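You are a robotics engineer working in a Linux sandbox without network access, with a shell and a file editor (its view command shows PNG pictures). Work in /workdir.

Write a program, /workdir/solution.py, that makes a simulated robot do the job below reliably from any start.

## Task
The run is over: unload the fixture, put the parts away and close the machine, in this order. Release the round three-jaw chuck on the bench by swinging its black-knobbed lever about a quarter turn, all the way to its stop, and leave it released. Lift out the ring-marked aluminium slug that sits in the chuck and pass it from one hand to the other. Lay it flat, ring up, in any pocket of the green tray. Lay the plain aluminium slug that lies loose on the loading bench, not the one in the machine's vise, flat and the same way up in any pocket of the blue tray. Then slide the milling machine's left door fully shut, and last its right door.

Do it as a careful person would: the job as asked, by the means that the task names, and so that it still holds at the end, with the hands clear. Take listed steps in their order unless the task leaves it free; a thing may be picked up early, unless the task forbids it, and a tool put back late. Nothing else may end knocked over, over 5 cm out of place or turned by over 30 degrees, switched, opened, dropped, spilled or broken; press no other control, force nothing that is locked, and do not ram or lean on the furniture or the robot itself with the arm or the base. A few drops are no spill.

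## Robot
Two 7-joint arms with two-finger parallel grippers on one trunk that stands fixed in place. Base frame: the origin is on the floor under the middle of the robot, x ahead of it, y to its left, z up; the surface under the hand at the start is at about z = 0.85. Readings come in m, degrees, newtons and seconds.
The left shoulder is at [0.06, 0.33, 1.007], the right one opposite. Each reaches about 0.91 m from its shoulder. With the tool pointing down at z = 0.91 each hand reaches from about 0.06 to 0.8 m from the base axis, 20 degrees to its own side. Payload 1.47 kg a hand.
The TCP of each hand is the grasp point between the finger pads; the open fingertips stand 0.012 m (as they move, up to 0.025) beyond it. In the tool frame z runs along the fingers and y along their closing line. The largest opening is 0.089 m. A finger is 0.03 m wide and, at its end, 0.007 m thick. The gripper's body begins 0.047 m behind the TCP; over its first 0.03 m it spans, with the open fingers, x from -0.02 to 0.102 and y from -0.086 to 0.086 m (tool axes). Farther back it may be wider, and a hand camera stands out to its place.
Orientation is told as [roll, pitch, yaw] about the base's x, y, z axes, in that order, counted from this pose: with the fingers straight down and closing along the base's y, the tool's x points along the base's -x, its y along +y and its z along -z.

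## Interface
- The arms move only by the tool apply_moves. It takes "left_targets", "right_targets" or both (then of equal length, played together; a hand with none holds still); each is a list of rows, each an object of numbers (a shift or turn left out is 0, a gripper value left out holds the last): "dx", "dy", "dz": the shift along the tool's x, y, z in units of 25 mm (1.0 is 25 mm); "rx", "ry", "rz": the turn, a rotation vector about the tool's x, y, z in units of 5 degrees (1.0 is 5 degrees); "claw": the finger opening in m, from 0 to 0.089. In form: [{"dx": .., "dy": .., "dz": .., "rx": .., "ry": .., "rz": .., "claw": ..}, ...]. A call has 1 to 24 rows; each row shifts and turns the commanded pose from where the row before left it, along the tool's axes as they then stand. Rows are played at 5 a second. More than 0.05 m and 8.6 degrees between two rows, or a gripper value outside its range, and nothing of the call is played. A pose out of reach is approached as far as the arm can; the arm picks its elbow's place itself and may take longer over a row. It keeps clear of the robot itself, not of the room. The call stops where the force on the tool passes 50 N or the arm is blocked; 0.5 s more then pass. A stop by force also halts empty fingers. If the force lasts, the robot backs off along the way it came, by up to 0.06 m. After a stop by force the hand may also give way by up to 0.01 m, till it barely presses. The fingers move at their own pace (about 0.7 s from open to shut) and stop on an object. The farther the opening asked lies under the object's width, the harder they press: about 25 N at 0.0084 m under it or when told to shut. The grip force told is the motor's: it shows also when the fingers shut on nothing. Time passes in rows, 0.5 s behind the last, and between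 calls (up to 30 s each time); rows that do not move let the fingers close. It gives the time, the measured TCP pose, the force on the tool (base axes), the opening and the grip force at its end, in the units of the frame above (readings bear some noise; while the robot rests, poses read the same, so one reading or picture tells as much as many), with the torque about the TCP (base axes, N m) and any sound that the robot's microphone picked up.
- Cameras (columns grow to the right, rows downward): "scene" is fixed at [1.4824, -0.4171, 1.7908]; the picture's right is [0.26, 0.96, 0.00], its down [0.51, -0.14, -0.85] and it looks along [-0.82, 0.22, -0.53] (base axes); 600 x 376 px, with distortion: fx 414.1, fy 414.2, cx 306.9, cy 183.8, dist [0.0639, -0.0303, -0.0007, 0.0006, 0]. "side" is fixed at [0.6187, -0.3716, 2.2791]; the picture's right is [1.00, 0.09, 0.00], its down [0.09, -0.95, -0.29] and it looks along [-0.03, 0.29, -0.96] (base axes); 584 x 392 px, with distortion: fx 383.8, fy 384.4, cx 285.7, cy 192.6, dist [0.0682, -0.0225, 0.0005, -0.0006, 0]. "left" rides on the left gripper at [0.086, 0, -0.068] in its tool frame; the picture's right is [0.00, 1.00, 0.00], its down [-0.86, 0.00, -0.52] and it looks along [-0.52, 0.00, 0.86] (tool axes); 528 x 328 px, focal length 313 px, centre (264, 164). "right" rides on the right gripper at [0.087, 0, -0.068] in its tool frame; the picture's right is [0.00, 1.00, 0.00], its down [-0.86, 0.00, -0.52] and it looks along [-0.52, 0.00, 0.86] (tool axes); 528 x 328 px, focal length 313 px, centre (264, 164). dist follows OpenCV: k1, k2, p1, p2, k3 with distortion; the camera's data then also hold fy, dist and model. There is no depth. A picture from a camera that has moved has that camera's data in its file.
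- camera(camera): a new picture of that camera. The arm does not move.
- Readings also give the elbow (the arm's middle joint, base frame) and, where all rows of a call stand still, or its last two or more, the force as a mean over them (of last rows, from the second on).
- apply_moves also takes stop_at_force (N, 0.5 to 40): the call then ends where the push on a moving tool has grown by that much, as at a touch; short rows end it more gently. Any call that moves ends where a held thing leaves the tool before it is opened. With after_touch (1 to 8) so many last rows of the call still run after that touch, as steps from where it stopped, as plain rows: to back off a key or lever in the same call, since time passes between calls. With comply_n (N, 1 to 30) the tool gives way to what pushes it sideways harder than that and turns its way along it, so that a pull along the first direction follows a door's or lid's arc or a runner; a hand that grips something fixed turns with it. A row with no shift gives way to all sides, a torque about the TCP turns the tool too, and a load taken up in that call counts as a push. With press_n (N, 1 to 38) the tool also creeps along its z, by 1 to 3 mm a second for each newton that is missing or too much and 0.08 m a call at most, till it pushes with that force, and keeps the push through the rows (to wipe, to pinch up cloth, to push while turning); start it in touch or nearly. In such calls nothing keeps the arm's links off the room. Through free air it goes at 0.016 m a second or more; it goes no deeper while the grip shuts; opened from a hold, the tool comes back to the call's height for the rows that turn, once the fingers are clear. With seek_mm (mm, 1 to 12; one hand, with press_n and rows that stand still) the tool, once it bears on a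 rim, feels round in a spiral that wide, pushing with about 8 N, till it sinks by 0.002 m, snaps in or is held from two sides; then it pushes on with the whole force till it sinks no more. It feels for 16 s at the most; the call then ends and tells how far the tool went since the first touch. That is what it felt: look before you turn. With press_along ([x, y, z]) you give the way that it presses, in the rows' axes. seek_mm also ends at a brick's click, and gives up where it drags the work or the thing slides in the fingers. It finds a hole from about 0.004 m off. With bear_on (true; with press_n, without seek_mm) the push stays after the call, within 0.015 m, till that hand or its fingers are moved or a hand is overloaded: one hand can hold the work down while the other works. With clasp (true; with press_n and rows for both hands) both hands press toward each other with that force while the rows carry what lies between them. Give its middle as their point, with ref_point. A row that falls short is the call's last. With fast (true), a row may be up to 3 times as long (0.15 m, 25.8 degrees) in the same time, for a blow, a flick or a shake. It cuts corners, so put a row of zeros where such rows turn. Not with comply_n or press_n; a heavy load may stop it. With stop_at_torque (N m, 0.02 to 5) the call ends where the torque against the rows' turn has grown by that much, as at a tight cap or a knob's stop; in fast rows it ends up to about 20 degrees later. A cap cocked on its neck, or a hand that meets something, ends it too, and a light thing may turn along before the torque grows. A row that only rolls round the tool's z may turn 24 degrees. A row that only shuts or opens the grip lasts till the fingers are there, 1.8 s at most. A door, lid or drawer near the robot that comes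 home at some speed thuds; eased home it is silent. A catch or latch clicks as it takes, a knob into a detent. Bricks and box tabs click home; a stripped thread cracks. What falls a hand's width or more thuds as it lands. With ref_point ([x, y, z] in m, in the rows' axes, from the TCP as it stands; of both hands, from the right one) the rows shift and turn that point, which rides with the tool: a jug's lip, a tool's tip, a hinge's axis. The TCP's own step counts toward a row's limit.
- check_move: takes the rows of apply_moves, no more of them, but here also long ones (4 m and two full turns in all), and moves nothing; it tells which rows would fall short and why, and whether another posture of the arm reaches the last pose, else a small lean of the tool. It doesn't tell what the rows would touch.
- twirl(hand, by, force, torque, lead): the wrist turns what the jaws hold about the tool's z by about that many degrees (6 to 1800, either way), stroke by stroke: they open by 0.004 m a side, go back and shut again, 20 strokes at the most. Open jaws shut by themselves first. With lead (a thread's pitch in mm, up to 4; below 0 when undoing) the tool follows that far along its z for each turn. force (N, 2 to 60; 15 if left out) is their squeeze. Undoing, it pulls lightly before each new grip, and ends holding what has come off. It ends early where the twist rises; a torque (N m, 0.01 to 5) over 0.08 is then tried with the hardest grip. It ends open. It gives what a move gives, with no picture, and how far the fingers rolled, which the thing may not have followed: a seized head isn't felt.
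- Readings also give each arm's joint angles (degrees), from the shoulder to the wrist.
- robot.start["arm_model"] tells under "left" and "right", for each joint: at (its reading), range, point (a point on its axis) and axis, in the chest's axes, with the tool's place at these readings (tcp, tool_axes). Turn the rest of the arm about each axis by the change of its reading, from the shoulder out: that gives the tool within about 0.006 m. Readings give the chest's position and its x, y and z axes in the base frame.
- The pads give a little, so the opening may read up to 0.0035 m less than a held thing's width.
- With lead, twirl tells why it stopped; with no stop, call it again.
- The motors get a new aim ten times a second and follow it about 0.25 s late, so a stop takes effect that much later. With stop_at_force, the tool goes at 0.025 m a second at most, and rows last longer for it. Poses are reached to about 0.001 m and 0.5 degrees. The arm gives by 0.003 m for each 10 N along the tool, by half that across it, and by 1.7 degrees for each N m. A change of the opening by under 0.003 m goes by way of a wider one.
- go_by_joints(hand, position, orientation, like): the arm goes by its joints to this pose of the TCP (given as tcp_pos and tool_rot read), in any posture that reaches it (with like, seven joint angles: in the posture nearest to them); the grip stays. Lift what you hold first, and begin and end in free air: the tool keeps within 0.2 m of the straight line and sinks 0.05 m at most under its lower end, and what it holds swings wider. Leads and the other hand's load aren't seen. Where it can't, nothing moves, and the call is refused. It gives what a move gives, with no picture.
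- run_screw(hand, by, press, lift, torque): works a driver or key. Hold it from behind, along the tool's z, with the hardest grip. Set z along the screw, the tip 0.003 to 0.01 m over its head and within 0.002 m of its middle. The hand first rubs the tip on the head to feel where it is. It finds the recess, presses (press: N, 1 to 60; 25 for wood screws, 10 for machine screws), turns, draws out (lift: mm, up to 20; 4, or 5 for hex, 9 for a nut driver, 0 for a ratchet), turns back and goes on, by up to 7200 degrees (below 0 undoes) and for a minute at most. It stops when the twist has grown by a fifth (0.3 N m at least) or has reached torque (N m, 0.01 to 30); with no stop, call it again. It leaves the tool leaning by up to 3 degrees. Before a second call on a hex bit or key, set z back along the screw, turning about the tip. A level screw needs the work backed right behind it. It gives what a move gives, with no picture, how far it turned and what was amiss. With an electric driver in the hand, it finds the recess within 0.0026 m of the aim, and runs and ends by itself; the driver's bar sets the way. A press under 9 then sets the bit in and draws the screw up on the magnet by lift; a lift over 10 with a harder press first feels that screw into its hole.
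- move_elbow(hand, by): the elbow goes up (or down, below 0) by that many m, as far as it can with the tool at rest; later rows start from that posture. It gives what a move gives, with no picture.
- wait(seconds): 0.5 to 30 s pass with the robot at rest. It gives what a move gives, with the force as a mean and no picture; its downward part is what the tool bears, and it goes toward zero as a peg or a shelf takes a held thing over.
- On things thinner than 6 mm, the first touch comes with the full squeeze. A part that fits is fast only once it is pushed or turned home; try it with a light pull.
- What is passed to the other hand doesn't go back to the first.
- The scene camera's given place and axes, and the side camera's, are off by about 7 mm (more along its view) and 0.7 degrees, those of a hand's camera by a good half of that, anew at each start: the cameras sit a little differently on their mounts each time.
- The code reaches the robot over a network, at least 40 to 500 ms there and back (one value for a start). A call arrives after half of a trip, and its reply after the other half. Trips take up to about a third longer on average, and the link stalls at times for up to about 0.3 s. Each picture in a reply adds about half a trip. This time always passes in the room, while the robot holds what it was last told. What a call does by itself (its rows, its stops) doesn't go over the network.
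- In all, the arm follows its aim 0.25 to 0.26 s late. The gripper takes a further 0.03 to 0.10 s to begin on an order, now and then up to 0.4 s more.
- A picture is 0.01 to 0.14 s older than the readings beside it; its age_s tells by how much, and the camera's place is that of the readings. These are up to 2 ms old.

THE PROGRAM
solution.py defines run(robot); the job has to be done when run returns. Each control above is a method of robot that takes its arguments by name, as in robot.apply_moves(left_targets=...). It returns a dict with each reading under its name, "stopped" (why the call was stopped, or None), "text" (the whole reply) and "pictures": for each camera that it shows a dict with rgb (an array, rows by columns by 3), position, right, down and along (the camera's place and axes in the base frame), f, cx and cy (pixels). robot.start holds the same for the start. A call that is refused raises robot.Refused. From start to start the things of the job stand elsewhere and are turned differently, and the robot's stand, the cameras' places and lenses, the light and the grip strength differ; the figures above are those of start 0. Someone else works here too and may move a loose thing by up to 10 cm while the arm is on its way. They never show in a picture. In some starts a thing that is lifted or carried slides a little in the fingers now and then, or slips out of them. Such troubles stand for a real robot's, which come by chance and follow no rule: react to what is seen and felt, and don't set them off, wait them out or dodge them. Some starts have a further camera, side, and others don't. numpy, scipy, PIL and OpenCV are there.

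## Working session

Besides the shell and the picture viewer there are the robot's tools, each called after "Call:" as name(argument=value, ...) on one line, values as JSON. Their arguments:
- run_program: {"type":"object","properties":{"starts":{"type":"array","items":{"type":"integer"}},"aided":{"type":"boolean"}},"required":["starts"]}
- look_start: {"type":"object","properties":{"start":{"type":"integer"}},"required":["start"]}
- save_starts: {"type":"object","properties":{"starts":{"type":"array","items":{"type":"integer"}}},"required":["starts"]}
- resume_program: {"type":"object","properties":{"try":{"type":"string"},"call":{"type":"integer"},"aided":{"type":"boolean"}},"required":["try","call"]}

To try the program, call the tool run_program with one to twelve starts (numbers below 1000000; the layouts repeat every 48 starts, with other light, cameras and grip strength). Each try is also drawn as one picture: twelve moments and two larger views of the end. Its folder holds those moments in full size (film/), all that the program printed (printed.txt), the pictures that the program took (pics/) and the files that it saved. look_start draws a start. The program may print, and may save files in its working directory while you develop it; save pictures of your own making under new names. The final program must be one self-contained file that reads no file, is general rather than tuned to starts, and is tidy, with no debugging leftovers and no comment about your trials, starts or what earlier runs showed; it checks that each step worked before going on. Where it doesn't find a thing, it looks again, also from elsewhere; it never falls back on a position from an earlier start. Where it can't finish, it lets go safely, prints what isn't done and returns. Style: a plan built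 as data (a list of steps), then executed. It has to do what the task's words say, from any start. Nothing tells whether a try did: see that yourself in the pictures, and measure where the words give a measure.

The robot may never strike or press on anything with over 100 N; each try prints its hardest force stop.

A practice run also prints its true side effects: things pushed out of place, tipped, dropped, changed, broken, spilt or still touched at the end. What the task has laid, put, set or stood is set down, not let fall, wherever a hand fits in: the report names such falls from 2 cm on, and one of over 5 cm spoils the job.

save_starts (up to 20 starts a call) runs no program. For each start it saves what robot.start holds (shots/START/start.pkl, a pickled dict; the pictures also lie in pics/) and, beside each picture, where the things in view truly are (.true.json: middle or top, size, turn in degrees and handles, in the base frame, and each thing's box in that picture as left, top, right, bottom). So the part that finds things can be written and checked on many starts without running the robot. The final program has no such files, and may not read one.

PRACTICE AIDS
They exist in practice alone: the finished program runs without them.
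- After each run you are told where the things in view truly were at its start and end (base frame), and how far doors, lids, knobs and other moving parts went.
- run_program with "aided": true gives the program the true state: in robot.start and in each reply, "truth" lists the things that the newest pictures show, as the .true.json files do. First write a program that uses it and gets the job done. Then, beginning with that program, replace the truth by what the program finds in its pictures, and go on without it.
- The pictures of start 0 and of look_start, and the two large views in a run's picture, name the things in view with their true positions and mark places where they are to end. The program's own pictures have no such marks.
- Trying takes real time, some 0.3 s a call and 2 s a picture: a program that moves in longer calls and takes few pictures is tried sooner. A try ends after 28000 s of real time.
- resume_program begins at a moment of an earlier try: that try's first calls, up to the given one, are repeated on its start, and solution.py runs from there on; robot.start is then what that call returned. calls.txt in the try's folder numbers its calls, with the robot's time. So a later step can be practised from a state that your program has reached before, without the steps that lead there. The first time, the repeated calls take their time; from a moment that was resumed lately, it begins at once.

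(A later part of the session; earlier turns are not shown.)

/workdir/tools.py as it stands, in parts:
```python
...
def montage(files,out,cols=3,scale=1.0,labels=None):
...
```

Call:
run_program(starts=[0], aided=true)

```text
start 0: the program ran to its end; ended at 86 s after 49 calls; force stops 0; side effects: none; picture: runs/008_start0/film.png
truly, at the start (base frame, m): chuck lever middle [0.539, 0.251, 0.896], turned to 90.3 degrees (shut 0.0, open 100.0); ring-marked aluminium slug middle [0.64, 0.31, 0.918], turned -90.0 degrees; done tray top [0.313, -0.378, 0.855], turned -122.0 degrees; round aluminium slug middle [0.434, 0.463, 0.865], turned -158.0 degrees; raw tray top [0.326, -0.047, 0.855], turned 14.0 degrees; left sliding door middle [0.969, 0.491, 1.372], slid to 0.353 (shut 0.0, open 0.353); right sliding door middle [0.969, -0.627, 1.372], slid to 0.353 (shut 0.0, open 0.353)
truly, at the end (base frame, m): chuck lever middle [0.582, 0.411, 0.896], turned to -0.0 degrees (shut 0.0, open 100.0); ring-marked aluminium slug middle [0.675, -0.108, 0.865], turned -117.0 degrees; done tray top [0.313, -0.378, 0.855], turned -122.0 degrees; round aluminium slug middle [0.434, 0.463, 0.865], turned -158.0 degrees; raw tray top [0.326, -0.047, 0.855], turned 14.0 degrees; left sliding door middle [0.969, 0.491, 1.372], slid to 0.353 (shut 0.0, open 0.353); right sliding door middle [0.969, -0.627, 1.372], slid to 0.353 (shut 0.0, open 0.353); job card middle [0.555, -0.16, 0.851], turned -87.0 degrees; sponge middle [0.57, -0.01, 0.866]; right chuck jaw middle [0.614, 0.265, 0.911], slid to -0.0 (shut 0.0, open 0.01); left chuck jaw middle [0.614, 0.355, 0.911], slid to -0.0 (shut 0.0, open 0.01); rear chuck jaw middle [0.692, 0.31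, 0.911], slid to -0.0 (shut 0.0, open 0.01); oilstone middle [0.555, 0.1, 0.862], turned -15.0 degrees; inspection stamp middle [0.525, -0.3, 0.885], turned -85.0 degrees; spoked aluminium wheel middle [0.755, 0.14, 0.864], turned -80.0 degrees; chip brush middle [0.61, -0.38, 0.858], turned 88.0 degrees
truly, parts that move: chuck lever turns from 0 (shut) to 100 (open) degrees: 90.3 at the start, -0 to 90.3 on the way, -0 at the end; left sliding door slides from 0 (shut) to 353 (open) mm: 353 at the start, 353 to 353 on the way, 353 at the end; right sliding door slides from 0 (shut) to 353 (open) mm: 353 at the start, 353 to 353 on the way, 353 at the end; right chuck jaw slides from 0 (shut) to 10 (open) mm: 7.9 at the start, -0 to 7.9 on the way, -0 at the end; left chuck jaw slides from 0 (shut) to 10 (open) mm: 7.9 at the start, -0 to 7.9 on the way, -0 at the end; rear chuck jaw slides from 0 (shut) to 10 (open) mm: 7.9 at the start, -0 to 7.9 on the way, -0 at the end; tool drawer slides from 0 (shut) to 380 (open) mm: 0 at the start, 0 to 0 on the way, 0 at the end; gauge plunger knob slides from 0 (shut) to 15 (open) mm: -0 at the start, -0 to -0 on the way, -0 at the end
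0.2, -0.9] w 0.08 q [4.3, 47.8, -15.1, 64.1, 76.3, 99.1, -111.7] []
right t 55.2 err mm [-0.5 -0.9 -0.1] deg 0.4 stop None F [0.3, -1.1, -0.4] w 0.08 q [10.8, 46.0, -15.8, 70.6, 78.9, 93.4, -114.2] []
every row is in reach
right t 60.2 err mm [0.1 0.1 2. ] deg 0.3 stop None F [0.2, -0.2, -0.1] w 0.08 q [15.1, 46.4, -13.3, 72.6, 80.2, 87.4, -114.2] []
grip right 63.2 0.0575 24.8 [-1.6, -0.9, 0.6] None
[1.5, 0.7, -1.4]
grip left 64.5 0.0704 0.1 [-0.7, -0.5, 0.4] None
[1.2, -0.3, -0.2]
left t 68.1 err mm [-0.8 -1.  -0.4] deg 0.0 stop None F [0.9, 0.2, -0.3] w 0.0704 q [14.2, 38.4, 7.6, 62.2, 24.5, 70.9, 13.2] []
{'name': 'ring-marked aluminium slug', 'centre': [0.673, -0.019, 0.956], 'size': [0.058, 0.058, 0.03], 'yaw': -89.0, 'tilt': 30, 'foot_top_z': [0.929, 0.984]}
left t 71.9 err mm [-3.6 -1.8 -2.6] deg 0.4 stop None F [-0.3, 0.1, 0.3] w 0.0704 q [10.5, 3.1, -1.0, 92.0, 0.2, 84.6, 9.7] []
right t 73.6 err mm [ 1.  -1.3 -1. ] deg 0.2 stop None F [0.0, -0.4, -0.6] w 0.0575 q [8.9, 51.6, -16.5, 72.2, 77.3, 92.4, -125.7] []
{'name': 'ring-marked aluminium slug', 'centre': [0.68, -0.11, 0.893], 'size': [0.058, 0.058, 0.03], 'yaw': -91.0, 'tilt': 32, 'foot_top_z': [0.863, 0.923]}
right t 76.3 err mm [ 1.6 -0.3 19.6] deg 0.4 stop stopped in row 1 (right hand): the force on the tool changed by as much as was asked; the commanded pose now lies on the row's line, as far along as the tool got F [0.0, 0.6, -0.4] w 0.0575 q [8.5, 53.1, -15.7, 71.9, 77.5, 91.7, -127.0] []
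{'name': 'ring-marked aluminium slug', 'centre': [0.68, -0.108, 0.878], 'size': [0.058, 0.058, 0.03], 'yaw': -91.0, 'tilt': 32, 'foot_top_z': [0.848, 0.908]} [ 0.6816 -0.1203  0.8846]
grip right 78.8 0.0754 0.2 [0.4, 0.3, 0.3] None
_elbow: [0.3223, -0.3045, 1.1412]
right joints allow a turn about the tool's z of: [300.0, -50.0]
chest position: [0.0001, -0.0, 1.0071]
chest axes: [[1.0, 0.0, 0.0], [0.0, 1.0, 0.0], [0.0, 0.0, 1.0]]
{'name': 'ring-marked aluminium slug', 'centre': [0.675, -0.108, 0.865], 'size': [0.058, 0.058, 0.03], 'yaw': -117.0, 'tilt': 0, 'foot_top_z': [0.85, 0.88]}
right t 80.7 err mm [-1.4  0.2 -1. ] deg 0.5 stop None F [0.0, -0.1, -0.3] w 0.0754 q [8.2, 45.8, -15.4, 72.0, 75.4, 93.8, -120.1] []
{'name': 'ring-marked aluminium slug', 'centre': [0.675, -0.108, 0.865], 'size': [0.058, 0.058, 0.03], 'yaw': -117.0, 'tilt': 0, 'foot_top_z': [0.85, 0.88]}
right t 84.9 err mm [-1.4  1.2  0.3] deg 0.5 stop None F [-0.8, -0.4, -0.3] w 0.0754 q [43.3, 45.0, -42.1, 61.7, 28.7, 82.4, -23.2] []
```

```bash
cd /workdir; D=$(ls -d runs/* | tail -1); cat $D/printed.txt | sed "s/'name': 'ring-marked aluminium slug', //; s/'size': [^]]*], //; s/, 'box.*//" | cut -c1-260 | grep -v '^left_\|^right_\|^chest' | sed 's/stop None//; s/\[\]$//' | head -24; python3 -c "
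from tools import *
fs=sorted(f for f in glob.glob('$D/pics/*.png') if '000_' not in f)
montage(fs,'v/a.png',4,0.9)"
```

```text
left t 39.9 err mm [-0.6  0.5  1. ] deg 0.2  F [0.7, -0.3, -0.6] w 0.0845 q [7.8, 24.2, -7.1, 91.1, 3.1, 65.0, -0.3] 
grip left 42.0 0.0578 25.0 [0.3, 0.4, -0.4] None
left t 43.8 err mm [-0.5 -0.5 -1.2] deg 0.1  F [0.0, -0.5, -2.4] w 0.0578 q [7.7, 22.6, -7.1, 85.6, 2.7, 72.1, 0.1] 
{'centre': [0.64, 0.31, 0.964], 'yaw': -90.0, 'tilt': 0, 'foot_top_z': [0.949, 0.979]}
left t 47.9 err mm [2.  1.4 0. ] deg 0.4  F [0.1, -1.0, -1.8] w 0.0578 q [16.3, 40.8, 7.7, 65.2, 24.8, 64.8, 13.2] 
{'centre': [0.673, -0.019, 0.958], 'yaw': -89.0, 'tilt': 30, 'foot_top_z': [0.931, 0.986]}
right t 50.8 err mm [-0.1 -0.8  0.3] deg 0.4  F [0.5, 0.2, 0.1] w 0.0888 q [12.9, 12.2, -31.4, 90.9, 41.7, 98.4, -118.3] 
right t 53.1 err mm [ 1.7 -0.4 -0.6] deg 0.5  F [0.6, 0.2, -0.9] w 0.08 q [4.3, 47.8, -15.1, 64.1, 76.3, 99.1, -111.7] 
right t 55.2 err mm [-0.5 -0.9 -0.1] deg 0.4  F [0.3, -1.1, -0.4] w 0.08 q [10.8, 46.0, -15.8, 70.6, 78.9, 93.4, -114.2] 
every row is in reach
right t 60.2 err mm [0.1 0.1 2. ] deg 0.3  F [0.2, -0.2, -0.1] w 0.08 q [15.1, 46.4, -13.3, 72.6, 80.2, 87.4, -114.2] 
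grip right 63.2 0.0575 24.8 [-1.6, -0.9, 0.6] None
[1.5, 0.7, -1.4]
grip left 64.5 0.0704 0.1 [-0.7, -0.5, 0.4] None
[1.2, -0.3, -0.2]
left t 68.1 err mm [-0.8 -1.  -0.4] deg 0.0  F [0.9, 0.2, -0.3] w 0.0704 q [14.2, 38.4, 7.6, 62.2, 24.5, 70.9, 13.2] 
{'centre': [0.673, -0.019, 0.956], 'yaw': -89.0, 'tilt': 30, 'foot_top_z': [0.929, 0.984]}
left t 71.9 err mm [-3.6 -1.8 -2.6] deg 0.4  F [-0.3, 0.1, 0.3] w 0.0704 q [10.5, 3.1, -1.0, 92.0, 0.2, 84.6, 9.7] 
right t 73.6 err mm [ 1.  -1.3 -1. ] deg 0.2  F [0.0, -0.4, -0.6] w 0.0575 q [8.9, 51.6, -16.5, 72.2, 77.3, 92.4, -125.7] 
{'centre': [0.68, -0.11, 0.893], 'yaw': -91.0, 'tilt': 32, 'foot_top_z': [0.863, 0.923]}
right t 76.3 err mm [ 1.6 -0.3 19.6] deg 0.4 stop stopped in row 1 (right hand): the force on the tool changed by as much as was asked; the commanded pose now lies on the row's line, as far along as the tool got F [0.0, 0.6, -0.4] w 0.0575 q [8.5, 53.1, -15.7,
{'centre': [0.68, -0.108, 0.878], 'yaw': -91.0, 'tilt': 32, 'foot_top_z': [0.848, 0.908]} [ 0.6816 -0.1203  0.8846]
grip right 78.8 0.0754 0.2 [0.4, 0.3, 0.3] None
_elbow: [0.3223, -0.3045, 1.1412]
```

View /workdir/v/a.png

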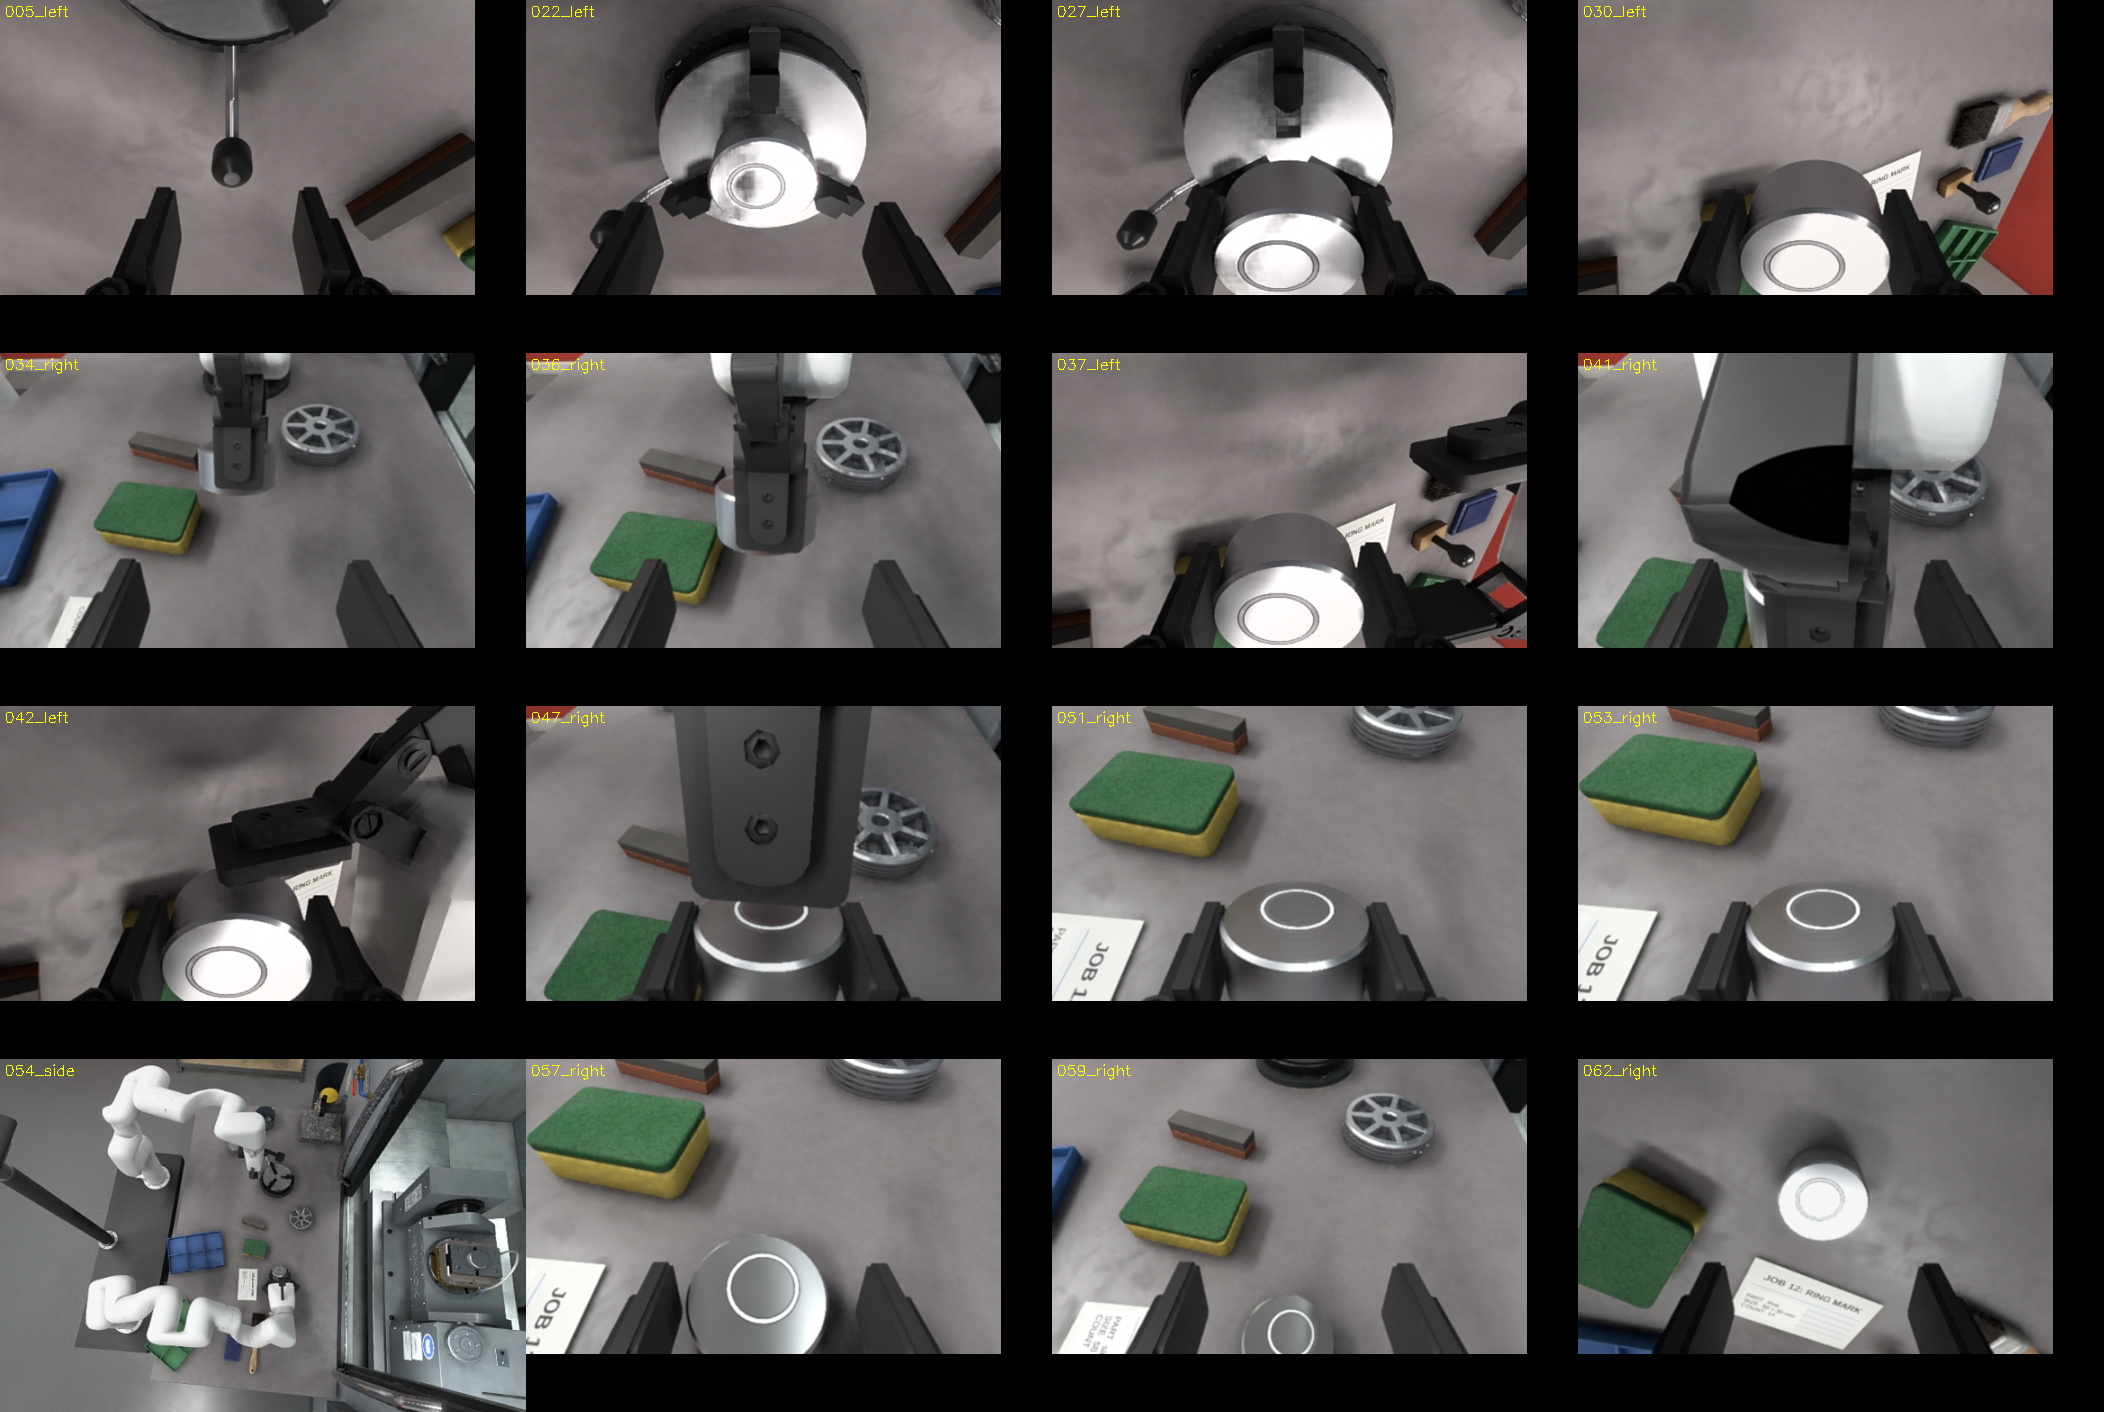

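```bash
cd /workdir && ls && ls dev runs v | head -100 && cat dev/base.py && cat tools.py
```

```text
dev
pics
runs
shots
solution.py
start0
tools.py
v
dev:
base.py
grip.py
search.py
search2.py
search3.py

runs:
004_start0
005_start0
006_start0
007_start2
007_start3
007_start4
007_start5
007_start6
007_start7
007_start8
007_start9
008_start0

v:
a.png
left0.png
scene0.png
side0.png
import numpy as np, cv2
from scipy.spatial.transform import Rotation as Rot
R0=np.diag([-1.,1.,-1.])
def rpy2R(r): return Rot.from_euler('xyz',r,degrees=True).as_matrix()@R0
def R2rpy(R): return Rot.from_matrix(R@R0).as_euler('xyz',degrees=True)
def rot(axis,deg):
    a=np.array(axis,float); return Rot.from_rotvec(a/np.linalg.norm(a)*np.radians(deg)).as_matrix()
def frame(z,x):
    z=np.array(z,float); z/=np.linalg.norm(z); x=np.array(x,float); x=x-z*(x@z); x/=np.linalg.norm(x)
    return np.column_stack([x,np.cross(z,x),z])
class B:
    verbose=True
    def __init__(s,robot): s.r=robot; s.last=robot.start
    def pose(s,h): return np.array(s.last[h+'_tcp_pos']),rpy2R(s.last[h+'_tool_rot'])
    def rows(s,p,R,p1,R1,step=0.04,ang=8,claw=None):
        w=Rot.from_matrix(R.T@R1).as_rotvec()
        n=int(max(1,np.ceil(np.linalg.norm(p1-p)/step),np.ceil(np.degrees(np.linalg.norm(w))/ang)))
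        out=[]
        for i in range(n):
            Ri=R@Rot.from_rotvec(w*i/n).as_matrix()
            d=Ri.T@(p1-p)/n/0.025; t=np.degrees(w)/n/5
            row=dict(dx=d[0],dy=d[1],dz=d[2],rx=t[0],ry=t[1],rz=t[2])
            row={k:float(v) for k,v in row.items()}
            if claw is not None: row['claw']=claw
            out.append(row)
        return out
    def move(s,h,p1,R1=None,step=0.04,ang=8,claw=None,**kw):
        p,R=s.pose(h); p1=np.array(p1,float); R1=R if R1 is None else R1
        rows=s.rows(p,R,p1,R1,step,ang,claw)
        for i in range(0,len(rows),24):
            s.last=s.r.apply_moves(**{h+'_targets':rows[i:i+24]},**kw)
            if s.last['stopped']: break
        p,R=s.pose(h)
        if s.verbose: print(h,'t',s.last['time_s'],'err mm',np.round((p-p1)*1000,1),'deg %.1f'%np.degrees(Rot.from_matrix(R.T@R1).magnitude()),'stop',s.last['stopped'],'F',s.last[h+'_wrist_force'],'w',s.last[h+'_gripper_width'],'q',s.last[h+'_joint angles'],list(s.last.get('pictures',{})))
        return s.last
    def grip(s,h,w):
        s.last=s.r.apply_moves(**{h+'_targets':[dict(claw=w)]})
        if s.verbose: print('grip',h,s.last['time_s'],s.last[h+'_gripper_width'],s.last[h+'_gripper_force'],s.last[h+'_wrist_force'],s.last['stopped'])
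    def shot(s,c):
        r=s.r.camera(camera=c); return r['pictures'][c]
def tool(az,tilt=0):
    return rot([0,0,1],az)@rot([0,1,0],-tilt)@rot([0,0,1],180)@R0
class Kin:
    def __init__(s,start,h):
        m=start['arm_model'][h]; s.at=np.array(m['at']); s.rng=np.array(m['range'])
        C=np.array(start['chest axes']).T; c=np.array(start['chest position'])
        s.pt=np.array(m['point'])@C.T+c; s.ax=np.array(m['axis'])@C.T; s.ax/=np.linalg.norm(s.ax,axis=1)[:,None]
        s.p0=C@m['tcp']+c; s.R0=Rot.from_matrix(C@np.array(m['tool_axes']).T).as_matrix()
    def fk(s,q):
        Ms=Rot.from_rotvec(s.ax*np.radians(q-s.at)[:,None]).as_matrix()
        R=np.eye(3); t=np.zeros(3); P=[];A=[]
        for M,p,a in zip(Ms,s.pt,s.ax):
            P.append(R@p+t); A.append(R@a); t=t+R@(p-M@p); R=R@M
        return R@s.p0+t,R@s.R0,np.array(P),np.array(A)
    def ik(s,p,R,q,n=60,pull=None):
        q=np.array(q,float)
        for i in range(n):
            pp,RR,P,A=s.fk(q)
            e=np.r_[p-pp,0.3*Rot.from_matrix(R@RR.T).as_rotvec()]
            J=np.vstack([np.cross(A,pp-P).T,0.3*A.T])
            Ji=J.T@np.linalg.inv(J@J.T+1e-4*np.eye(6))
            d=Ji@e
            if pull is not None and i<n-10: d+=(np.eye(7)-Ji@J)@np.radians(pull-q)*0.3
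            d*=min(1,0.35/ (np.abs(d).max()+1e-9))
            q=np.clip(q+np.degrees(d),s.rng[:,0]+2,s.rng[:,1]-2)
        return q,np.linalg.norm(e)
def truth(r,name):
    t=r['truth']; t=t['things'] if isinstance(t,dict) else t
    for x in t:
        if x['name']==name: return x
import pickle, json, glob, numpy as np
def load(s):
    d=pickle.load(open(f'/workdir/shots/{s}/start.pkl','rb'))
    th={}
    for f in glob.glob(f'/workdir/shots/{s}/pics/*.true.json'):
        for t in json.load(open(f))['things']:
            th.setdefault(t['name'],t)
    return d,th
import cv2
def montage(files,out,cols=3,scale=1.0,labels=None):
    ims=[]
    for i,f in enumerate(files):
        im=cv2.imread(f) if isinstance(f,str) else f.copy()
        if scale!=1: im=cv2.resize(im,None,fx=scale,fy=scale,interpolation=cv2.INTER_CUBIC if scale>1 else cv2.INTER_AREA)
        lab=labels[i] if labels else (f.split('/')[-1][:-4] if isinstance(f,str) else str(i))
        cv2.putText(im,str(lab),(4,16),0,0.5,(0,255,255),1)
        ims.append(im)
    H=max(i.shape[0] for i in ims); W=max(i.shape[1] for i in ims)
    ims=[cv2.copyMakeBorder(i,0,H-i.shape[0],0,W-i.shape[1],0) for i in ims]
    while len(ims)%cols: ims.append(np.zeros_like(ims[0]))
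    cv2.imwrite(out,np.vstack([np.hstack(ims[i:i+cols]) for i in range(0,len(ims),cols)]))
def pic(path):
    p=json.load(open(path[:-4]+'.json')); p={k:(np.array(v) if isinstance(v,list) else v) for k,v in p.items()}
    p['rgb']=cv2.imread(path)[:,:,::-1].copy(); return p
def proj(p,X):
    d=np.asarray(X,float)-p['position']; z=d@p['along']
    return np.stack([p['cx']+p['f']*(d@p['right'])/z,p['cy']+p['f']*(d@p['down'])/z],-1)
def rectify(p,o,u,v,ur,vr,res=0.0005,grid=0.01,lab=2):
    us=np.arange(ur[0],ur[1],res); vs=np.arange(vr[0],vr[1],res)
    X=np.array(o)+us[None,:,None]*np.array(u)+vs[:,None,None]*np.array(v)
    m=(proj(p,X)-0.5).astype(np.float32)
    im=cv2.remap(p['rgb'],m[...,0],m[...,1],cv2.INTER_CUBIC)[:,:,::-1].copy()
    im=(255*(im/255.)**0.7).astype(np.uint8)
    if grid:
        ov=im.copy()
        for k in range(int(np.ceil(ur[0]/grid)),int(ur[1]/grid)+1):
            x=int((k*grid-ur[0])/res); cv2.line(ov,(x,0),(x,len(vs)),(0,255,0),1)
        for k in range(int(np.ceil(vr[0]/grid)),int(vr[1]/grid)+1):
            y=int((k*grid-vr[0])/res); cv2.line(ov,(0,y),(len(us),y),(0,255,0),1)
        im=cv2.addWeighted(im,0.75,ov,0.25,0)
        for k in range(int(np.ceil(ur[0]/grid)),int(ur[1]/grid)+1):
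            if k%lab==0: cv2.putText(im,str(round(k*grid*1000)),(int((k*grid-ur[0])/res)-8,len(vs)-4),0,0.35,(0,255,255),1)
        for k in range(int(np.ceil(vr[0]/grid)),int(vr[1]/grid)+1):
            if k%lab==0: cv2.putText(im,str(round(k*grid*1000)),(0,int((k*grid-vr[0])/res)+4),0,0.35,(0,255,255),1)
    return im
```

```bash
cd /workdir && cat solution.py | tail -120; cat dev/grip.py; cat shots/0/pics/000_left.true.json | head -c 3000; ls shots/0/pics
```

```text
import numpy as np, cv2
from scipy.spatial.transform import Rotation as Rot
R0=np.diag([-1.,1.,-1.])
def rpy2R(r): return Rot.from_euler('xyz',r,degrees=True).as_matrix()@R0
def R2rpy(R): return Rot.from_matrix(R@R0).as_euler('xyz',degrees=True)
def rot(axis,deg):
    a=np.array(axis,float); return Rot.from_rotvec(a/np.linalg.norm(a)*np.radians(deg)).as_matrix()
def frame(z,x):
    z=np.array(z,float); z/=np.linalg.norm(z); x=np.array(x,float); x=x-z*(x@z); x/=np.linalg.norm(x)
    return np.column_stack([x,np.cross(z,x),z])
class B:
    verbose=True
    def __init__(s,robot): s.r=robot; s.last=robot.start
    def pose(s,h): return np.array(s.last[h+'_tcp_pos']),rpy2R(s.last[h+'_tool_rot'])
    def rows(s,p,R,p1,R1,step=0.04,ang=8,claw=None):
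        w=Rot.from_matrix(R.T@R1).as_rotvec()
        n=int(max(1,np.ceil(np.linalg.norm(p1-p)/step),np.ceil(np.degrees(np.linalg.norm(w))/ang)))
        out=[]
        for i in range(n):
            Ri=R@Rot.from_rotvec(w*i/n).as_matrix()
            d=Ri.T@(p1-p)/n/0.025; t=np.degrees(w)/n/5
            row=dict(dx=d[0],dy=d[1],dz=d[2],rx=t[0],ry=t[1],rz=t[2])
            row={k:float(v) for k,v in row.items()}
            if claw is not None: row['claw']=claw
            out.append(row)
        return out
    def move(s,h,p1,R1=None,step=0.04,ang=8,claw=None,**kw):
        p,R=s.pose(h); p1=np.array(p1,float); R1=R if R1 is None else R1
        rows=s.rows(p,R,p1,R1,step,ang,claw)
        for i in range(0,len(rows),24):
            s.last=s.r.apply_moves(**{h+'_targets':rows[i:i+24]},**kw)
            if s.last['stopped']: break
        p,R=s.pose(h)
        if s.verbose: print(h,'t',s.last['time_s'],'err mm',np.round((p-p1)*1000,1),'deg %.1f'%np.degrees(Rot.from_matrix(R.T@R1).magnitude()),'stop',s.last['stopped'],'F',s.last[h+'_wrist_force'],'w',s.last[h+'_gripper_width'],'q',s.last[h+'_joint angles'],list(s.last.get('pictures',{})))
        return s.last
    def grip(s,h,w):
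        s.last=s.r.apply_moves(**{h+'_targets':[dict(claw=w)]})
        if s.verbose: print('grip',h,s.last['time_s'],s.last[h+'_gripper_width'],s.last[h+'_gripper_force'],s.last[h+'_wrist_force'],s.last['stopped'])
    def shot(s,c):
        r=s.r.camera(camera=c); return r['pictures'][c]
def tool(az,tilt=0):
    return rot([0,0,1],az)@rot([0,1,0],-tilt)@rot([0,0,1],180)@R0
class Kin:
    def __init__(s,start,h):
        m=start['arm_model'][h]; s.at=np.array(m['at']); s.rng=np.array(m['range'])
        C=np.array(start['chest axes']).T; c=np.array(start['chest position'])
        s.pt=np.array(m['point'])@C.T+c; s.ax=np.array(m['axis'])@C.T; s.ax/=np.linalg.norm(s.ax,axis=1)[:,None]
        s.p0=C@m['tcp']+c; s.R0=Rot.from_matrix(C@np.array(m['tool_axes']).T).as_matrix()
    def fk(s,q):
        Ms=Rot.from_rotvec(s.ax*np.radians(q-s.at)[:,None]).as_matrix()
        R=np.eye(3); t=np.zeros(3); P=[];A=[]
        for M,p,a in zip(Ms,s.pt,s.ax):
            P.append(R@p+t); A.append(R@a); t=t+R@(p-M@p); R=R@M
        return R@s.p0+t,R@s.R0,np.array(P),np.array(A)
    def ik(s,p,R,q,n=60,pull=None):
        q=np.array(q,float)
        for i in range(n):
            pp,RR,P,A=s.fk(q)
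            e=np.r_[p-pp,0.3*Rot.from_matrix(R@RR.T).as_rotvec()]
            J=np.vstack([np.cross(A,pp-P).T,0.3*A.T])
            Ji=J.T@np.linalg.inv(J@J.T+1e-4*np.eye(6))
            d=Ji@e
            if pull is not None and i<n-10: d+=(np.eye(7)-Ji@J)@np.radians(pull-q)*0.3
            d*=min(1,0.35/ (np.abs(d).max()+1e-9))
            q=np.clip(q+np.degrees(d),s.rng[:,0]+2,s.rng[:,1]-2)
        return q,np.linalg.norm(e)
def truth(r,name):
    t=r['truth']; t=t['things'] if isinstance(t,dict) else t
    for x in t:
        if x['name']==name: return x
def run(robot):
    b=B(robot); st=robot.start; N='ring-marked aluminium slug'
    L=truth(st,'chuck lever'); piv=np.array(L['pivot']); k=np.array(L['handles'][0])
    b.verbose=False
    b.move('right',[0.35,-0.3,1.2],tool(90))
    b.move('left',[0.4,0.3,1.15],tool(-90))
    b.move('left',k+[0,0,0.06],tool(30),claw=0.05); robot.camera(camera='left')
    b.move('left',k+[0,0,0.012],tool(30),stop_at_force=8)
    b.grip('left',0.027)
    for a in range(195,100,-15):
        r=b.move('left',piv+[0.125*np.cos(np.radians(a)),0.125*np.sin(np.radians(a)),0.065],tool(a-180),step=0.011,stop_at_force=15)
        if r['stopped']: break
    b.grip('left',0.05)
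    b.move('left',b.pose('left')[0]+[0,0,0.07])
    b.move('left',piv+[0.006,0,0.13],tool(0),claw=0.085); robot.camera(camera='left')
    b.verbose=True
    b.move('left',piv+[0.006,0,0.080],tool(0),stop_at_force=6)
    b.grip('left',0.0)
    b.move('left',piv+[0.006,0,0.13],step=0.01); r=robot.camera(camera='left'); print(truth(r,N))
    H=np.array([0.67,-0.02,0.96]); T=rot([1,0,0],-30)
    b.move('left',H+T@[0.006,0,0.012],T@tool(0)); r=robot.camera(camera='left'); print(truth(r,N))
    c=np.array(truth(r,N)['centre'])
    RR=T@tool(98,100); pR=c+T@[0,0,-0.001]-RR[:,2]*0.012
    b.move('right',[0.55,-0.3,1.08],tool(98,40))
    b.move('right',pR-RR[:,2]*0.12,RR,claw=0.08); robot.camera(camera='right')
    b.move('right',pR-RR[:,2]*0.06,RR); robot.camera(camera='right'); robot.camera(camera='left')
    print(robot.check_move(right_targets=[dict(dz=0.4)]*8)['text'])
    b.move('right',pR,RR,stop_at_force=5); robot.camera(camera='right'); robot.camera(camera='left')
    b.grip('right',0.0); print(b.last['left_wrist_force'])
    b.grip('left',0.07); print(b.last['right_wrist_force'])
    P,R=b.pose('left'); b.move('left',P-R[:,2]*0.05,stop_at_force=5);  r=robot.camera(camera='right'); print(truth(r,N))
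    b.move('left',[0.55,0.25,1.1],tool(0))
    S=np.array([0.68,-0.12,0])
    b.move('right',S+[0,0,0.90],tool(98,68)); r=robot.camera(camera='right'); print(truth(r,N))
    r=b.move('right',S+[0,0,0.865],stop_at_force=4); print(truth(r,N),b.pose('right')[0])
    robot.camera(camera='right');robot.camera(camera='side')
    b.grip('right',0.075); print(b.last['text'][-200:]); r=robot.camera(camera='right'); print(truth(r,N))
    b.move('right',b.pose('right')[0]+[0,0,0.08]); r=robot.camera(camera='right'); print(truth(r,N))
    c=np.array(truth(r,N)['centre'])
    b.move('right',c+[0,0,0.1],tool(30,0)); r=robot.camera(camera='right')
import numpy as np
from scipy.spatial import cKDTree
from dev.base import rot,R0
def box(c,h,R=np.eye(3),d=0.004):
    g=[np.linspace(-a,a,max(2,int(np.ceil(2*a/d))+1)) for a in h]
    P=np.stack(np.meshgrid(*g,indexing='ij'),-1).reshape(-1,3)
    return P@R.T+c
def bar(a,b,hx,hy):
    a=np.array(a);b=np.array(b); L=np.linalg.norm(b-a); z=(b-a)/L; x=np.array([1.,0,0]); 
    if abs(z[0])>0.1: x=np.cross([0,1.,0],z)
    return box((a+b)/2,(hx,hy,L/2),np.column_stack([x,np.cross(z,x),z]))
def gripper(w,d=0.004):
    y=0.035465-(0.0889-w)/2; z=np.sqrt(0.055**2-y*y); dz=z-0.042039
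    P=[]
    for s in (1,-1):
        P.append(box([0,s*(w/2+0.0035),-0.008+dz],(0.015,0.0035,0.020)))
        P.append(box([0,s*(w/2+0.009),-0.010+dz],(0.009,0.003,0.016)))
        j=[0,s*(w/2+0.011),-0.034+dz]; k=[0,s*(w/2+0.026),-0.049+dz]
        P.append(box(j,(0.014,0.008,0.008)))
        P.append(bar(j,[0,s*0.02,-0.076],0.013,0.006))
        P.append(bar(j,k,0.008,0.007))
        a=np.arctan2(y,z)-np.radians(40.15); c,sn=np.cos(a),np.sin(a); e=np.array([0.047,0.024])
        e=np.array([e[0]*c+e[1]*sn,-e[0]*sn+e[1]*c]); el=[0,s*(0.035+e[0]),-0.091+e[1]]
        P.append(bar(k,el,0.007,0.006)); P.append(bar(el,[0,s*0.035,-0.091],0.007,0.006))
    for zz in np.arange(-0.047,-0.15,-0.005):
        t=(-0.047-zz)/0.1; hx=0.022+0.016*t; hy=0.053-0.009*t*t
        B=box([0,0,zz],(hx,hy,0.0001),d=0.005); n=4-2*t
        P.append(B[(abs(B[:,0]/hx)**n+abs(B[:,1]/hy)**n)<=1.15])
    for zz in np.arange(-0.15,-0.29,-0.008):
        a=np.linspace(0,6.28,30); r=0.04 if zz>-0.19 else 0.047
        P.append(np.stack([r*np.cos(a),r*np.sin(a),a*0+zz],1))
    P.append(box([-0.043,0,-0.099],(0.013,0.016,0.019)))
    P.append(box([0.091,0,-0.081],(0.013,0.014,0.013),rot([0,1,0],-31)))
    P.append(bar([0.035,0,-0.12],[0.085,0,-0.088],0.005,0.005))
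    return np.vstack(P)
def tool(az,tilt):
    """az: azimuth of camera side; tilt>0: camera above (body leans away from the camera side)"""
    return rot([0,0,1],az)@rot([0,1,0],-tilt)@rot([0,0,1],180)@R0
{"time_s": 0.0, "things": [{"name": "chuck lever", "centre": [0.539, 0.251, 0.896], "handles": [[0.532, 0.247, 0.903]], "moves": "turns", "axis": [0.0, 0.0, 1.0], "pivot": [0.64, 0.31, 0.85], "now": 90.3, "shut_open": [0.0, 100.0], "box": [296, 181, 363, 237]}, {"name": "ring-marked aluminium slug", "centre": [0.64, 0.31, 0.918], "size": [0.058, 0.058, 0.03], "yaw": -90.0, "tilt": 0, "foot_top_z": [0.903, 0.933], "box": [318, 221, 349, 252]}, {"name": "done tray", "top": [0.313, -0.378, 0.855], "size": [0.218, 0.145], "yaw": -122.0}, {"name": "round aluminium slug", "centre": [0.434, 0.463, 0.865], "size": [0.058, 0.058, 0.03], "yaw": -158.0, "tilt": 0, "foot_top_z": [0.85, 0.88], "box": [405, 115, 444, 150]}, {"name": "raw tray", "top": [0.326, -0.047, 0.855], "size": [0.218, 0.145], "yaw": 14.0}, {"name": "left sliding door", "centre": [0.969, 0.491, 1.372], "handles": [[0.878, 0.313, 1.16]], "moves": "slides", "axis": [0.0, 1.0, 0.0], "now": 0.353, "shut_open": [0.0, 0.353], "box": [304, 296, 334, 328]}, {"name": "right sliding door", "centre": [0.969, -0.627, 1.372], "handles": [[0.878, -0.454, 1.16]], "moves": "slides", "axis": [0.0, -1.0, 0.0], "now": 0.353, "shut_open": [0.0, 0.353], "box": [0, 296, 58, 328]}]}000_left.json
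000_left.png
000_left.true.json
000_right.json
000_right.png
000_right.true.json
000_scene.json
000_scene.png
000_scene.true.json
000_side.json
000_side.png
000_side.true.json
```

View /workdir/start0/pics/000_side.png

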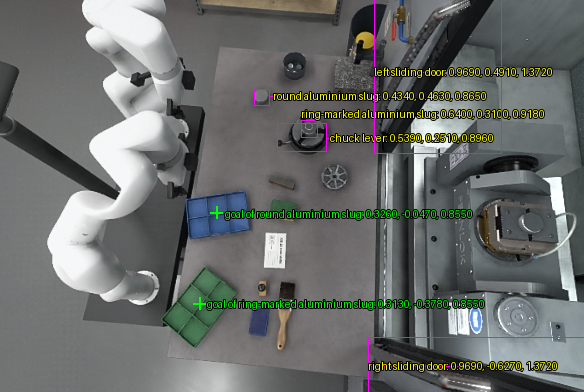

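```bash
cd /workdir && python -c "
from tools import *
montage([f'shots/{s}/pics/000_{c}.png' for s in (0,5,17) for c in ('left','right','scene')],'v/a.png',cols=3)
"; ls runs/008_start0 runs/008_start0/pics; cat runs/008_start0/calls.txt | head -50
```

```text
runs/008_start0:
calls.txt
film
film.png
pics
printed.txt
solution.py

runs/008_start0/pics:
000_left.json
000_left.png
000_right.json
000_right.png
000_scene.json
000_scene.png
000_side.json
000_side.png
005_left.json
005_left.png
022_left.json
022_left.png
027_left.json
027_left.png
030_left.json
030_left.png
034_right.json
034_right.png
036_right.json
036_right.png
037_left.json
037_left.png
041_right.json
041_right.png
042_left.json
042_left.png
047_right.json
047_right.png
051_right.json
051_right.png
053_right.json
053_right.png
054_side.json
054_side.png
057_right.json
057_right.png
059_right.json
059_right.png
062_right.json
062_right.png
1 3.1 s apply_moves
2 6.5 s apply_moves
3 10.4 s apply_moves
4 10.7 s camera
5 13.8 s apply_moves
6 15.3 s apply_moves
7 17.5 s apply_moves
8 19.9 s apply_moves
9 22.1 s apply_moves
10 24.3 s apply_moves
11 26.6 s apply_moves
12 28.7 s apply_moves
13 30.6 s apply_moves
14 32.4 s apply_moves
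15 33.8 s apply_moves
16 36.5 s apply_moves
17 36.9 s camera
18 39.9 s apply_moves
19 42.0 s apply_moves
20 43.8 s apply_moves
21 44.2 s camera
22 47.9 s apply_moves
23 48.3 s camera
24 50.8 s apply_moves
25 53.1 s apply_moves
26 53.5 s camera
27 55.2 s apply_moves
28 55.6 s camera
29 56.3 s camera
30 56.9 s check_move
31 60.2 s apply_moves
32 60.6 s camera
33 61.2 s camera
34 63.2 s apply_moves
35 64.5 s apply_moves
36 68.1 s apply_moves
37 68.5 s camera
38 71.9 s apply_moves
39 73.6 s apply_moves
40 74.1 s camera
41 76.3 s apply_moves
42 76.7 s camera
43 77.3 s camera
44 78.8 s apply_moves
45 79.2 s camera
46 80.7 s apply_moves
47 81.2 s camera
48 84.9 s apply_moves
49 85.3 s camera
```

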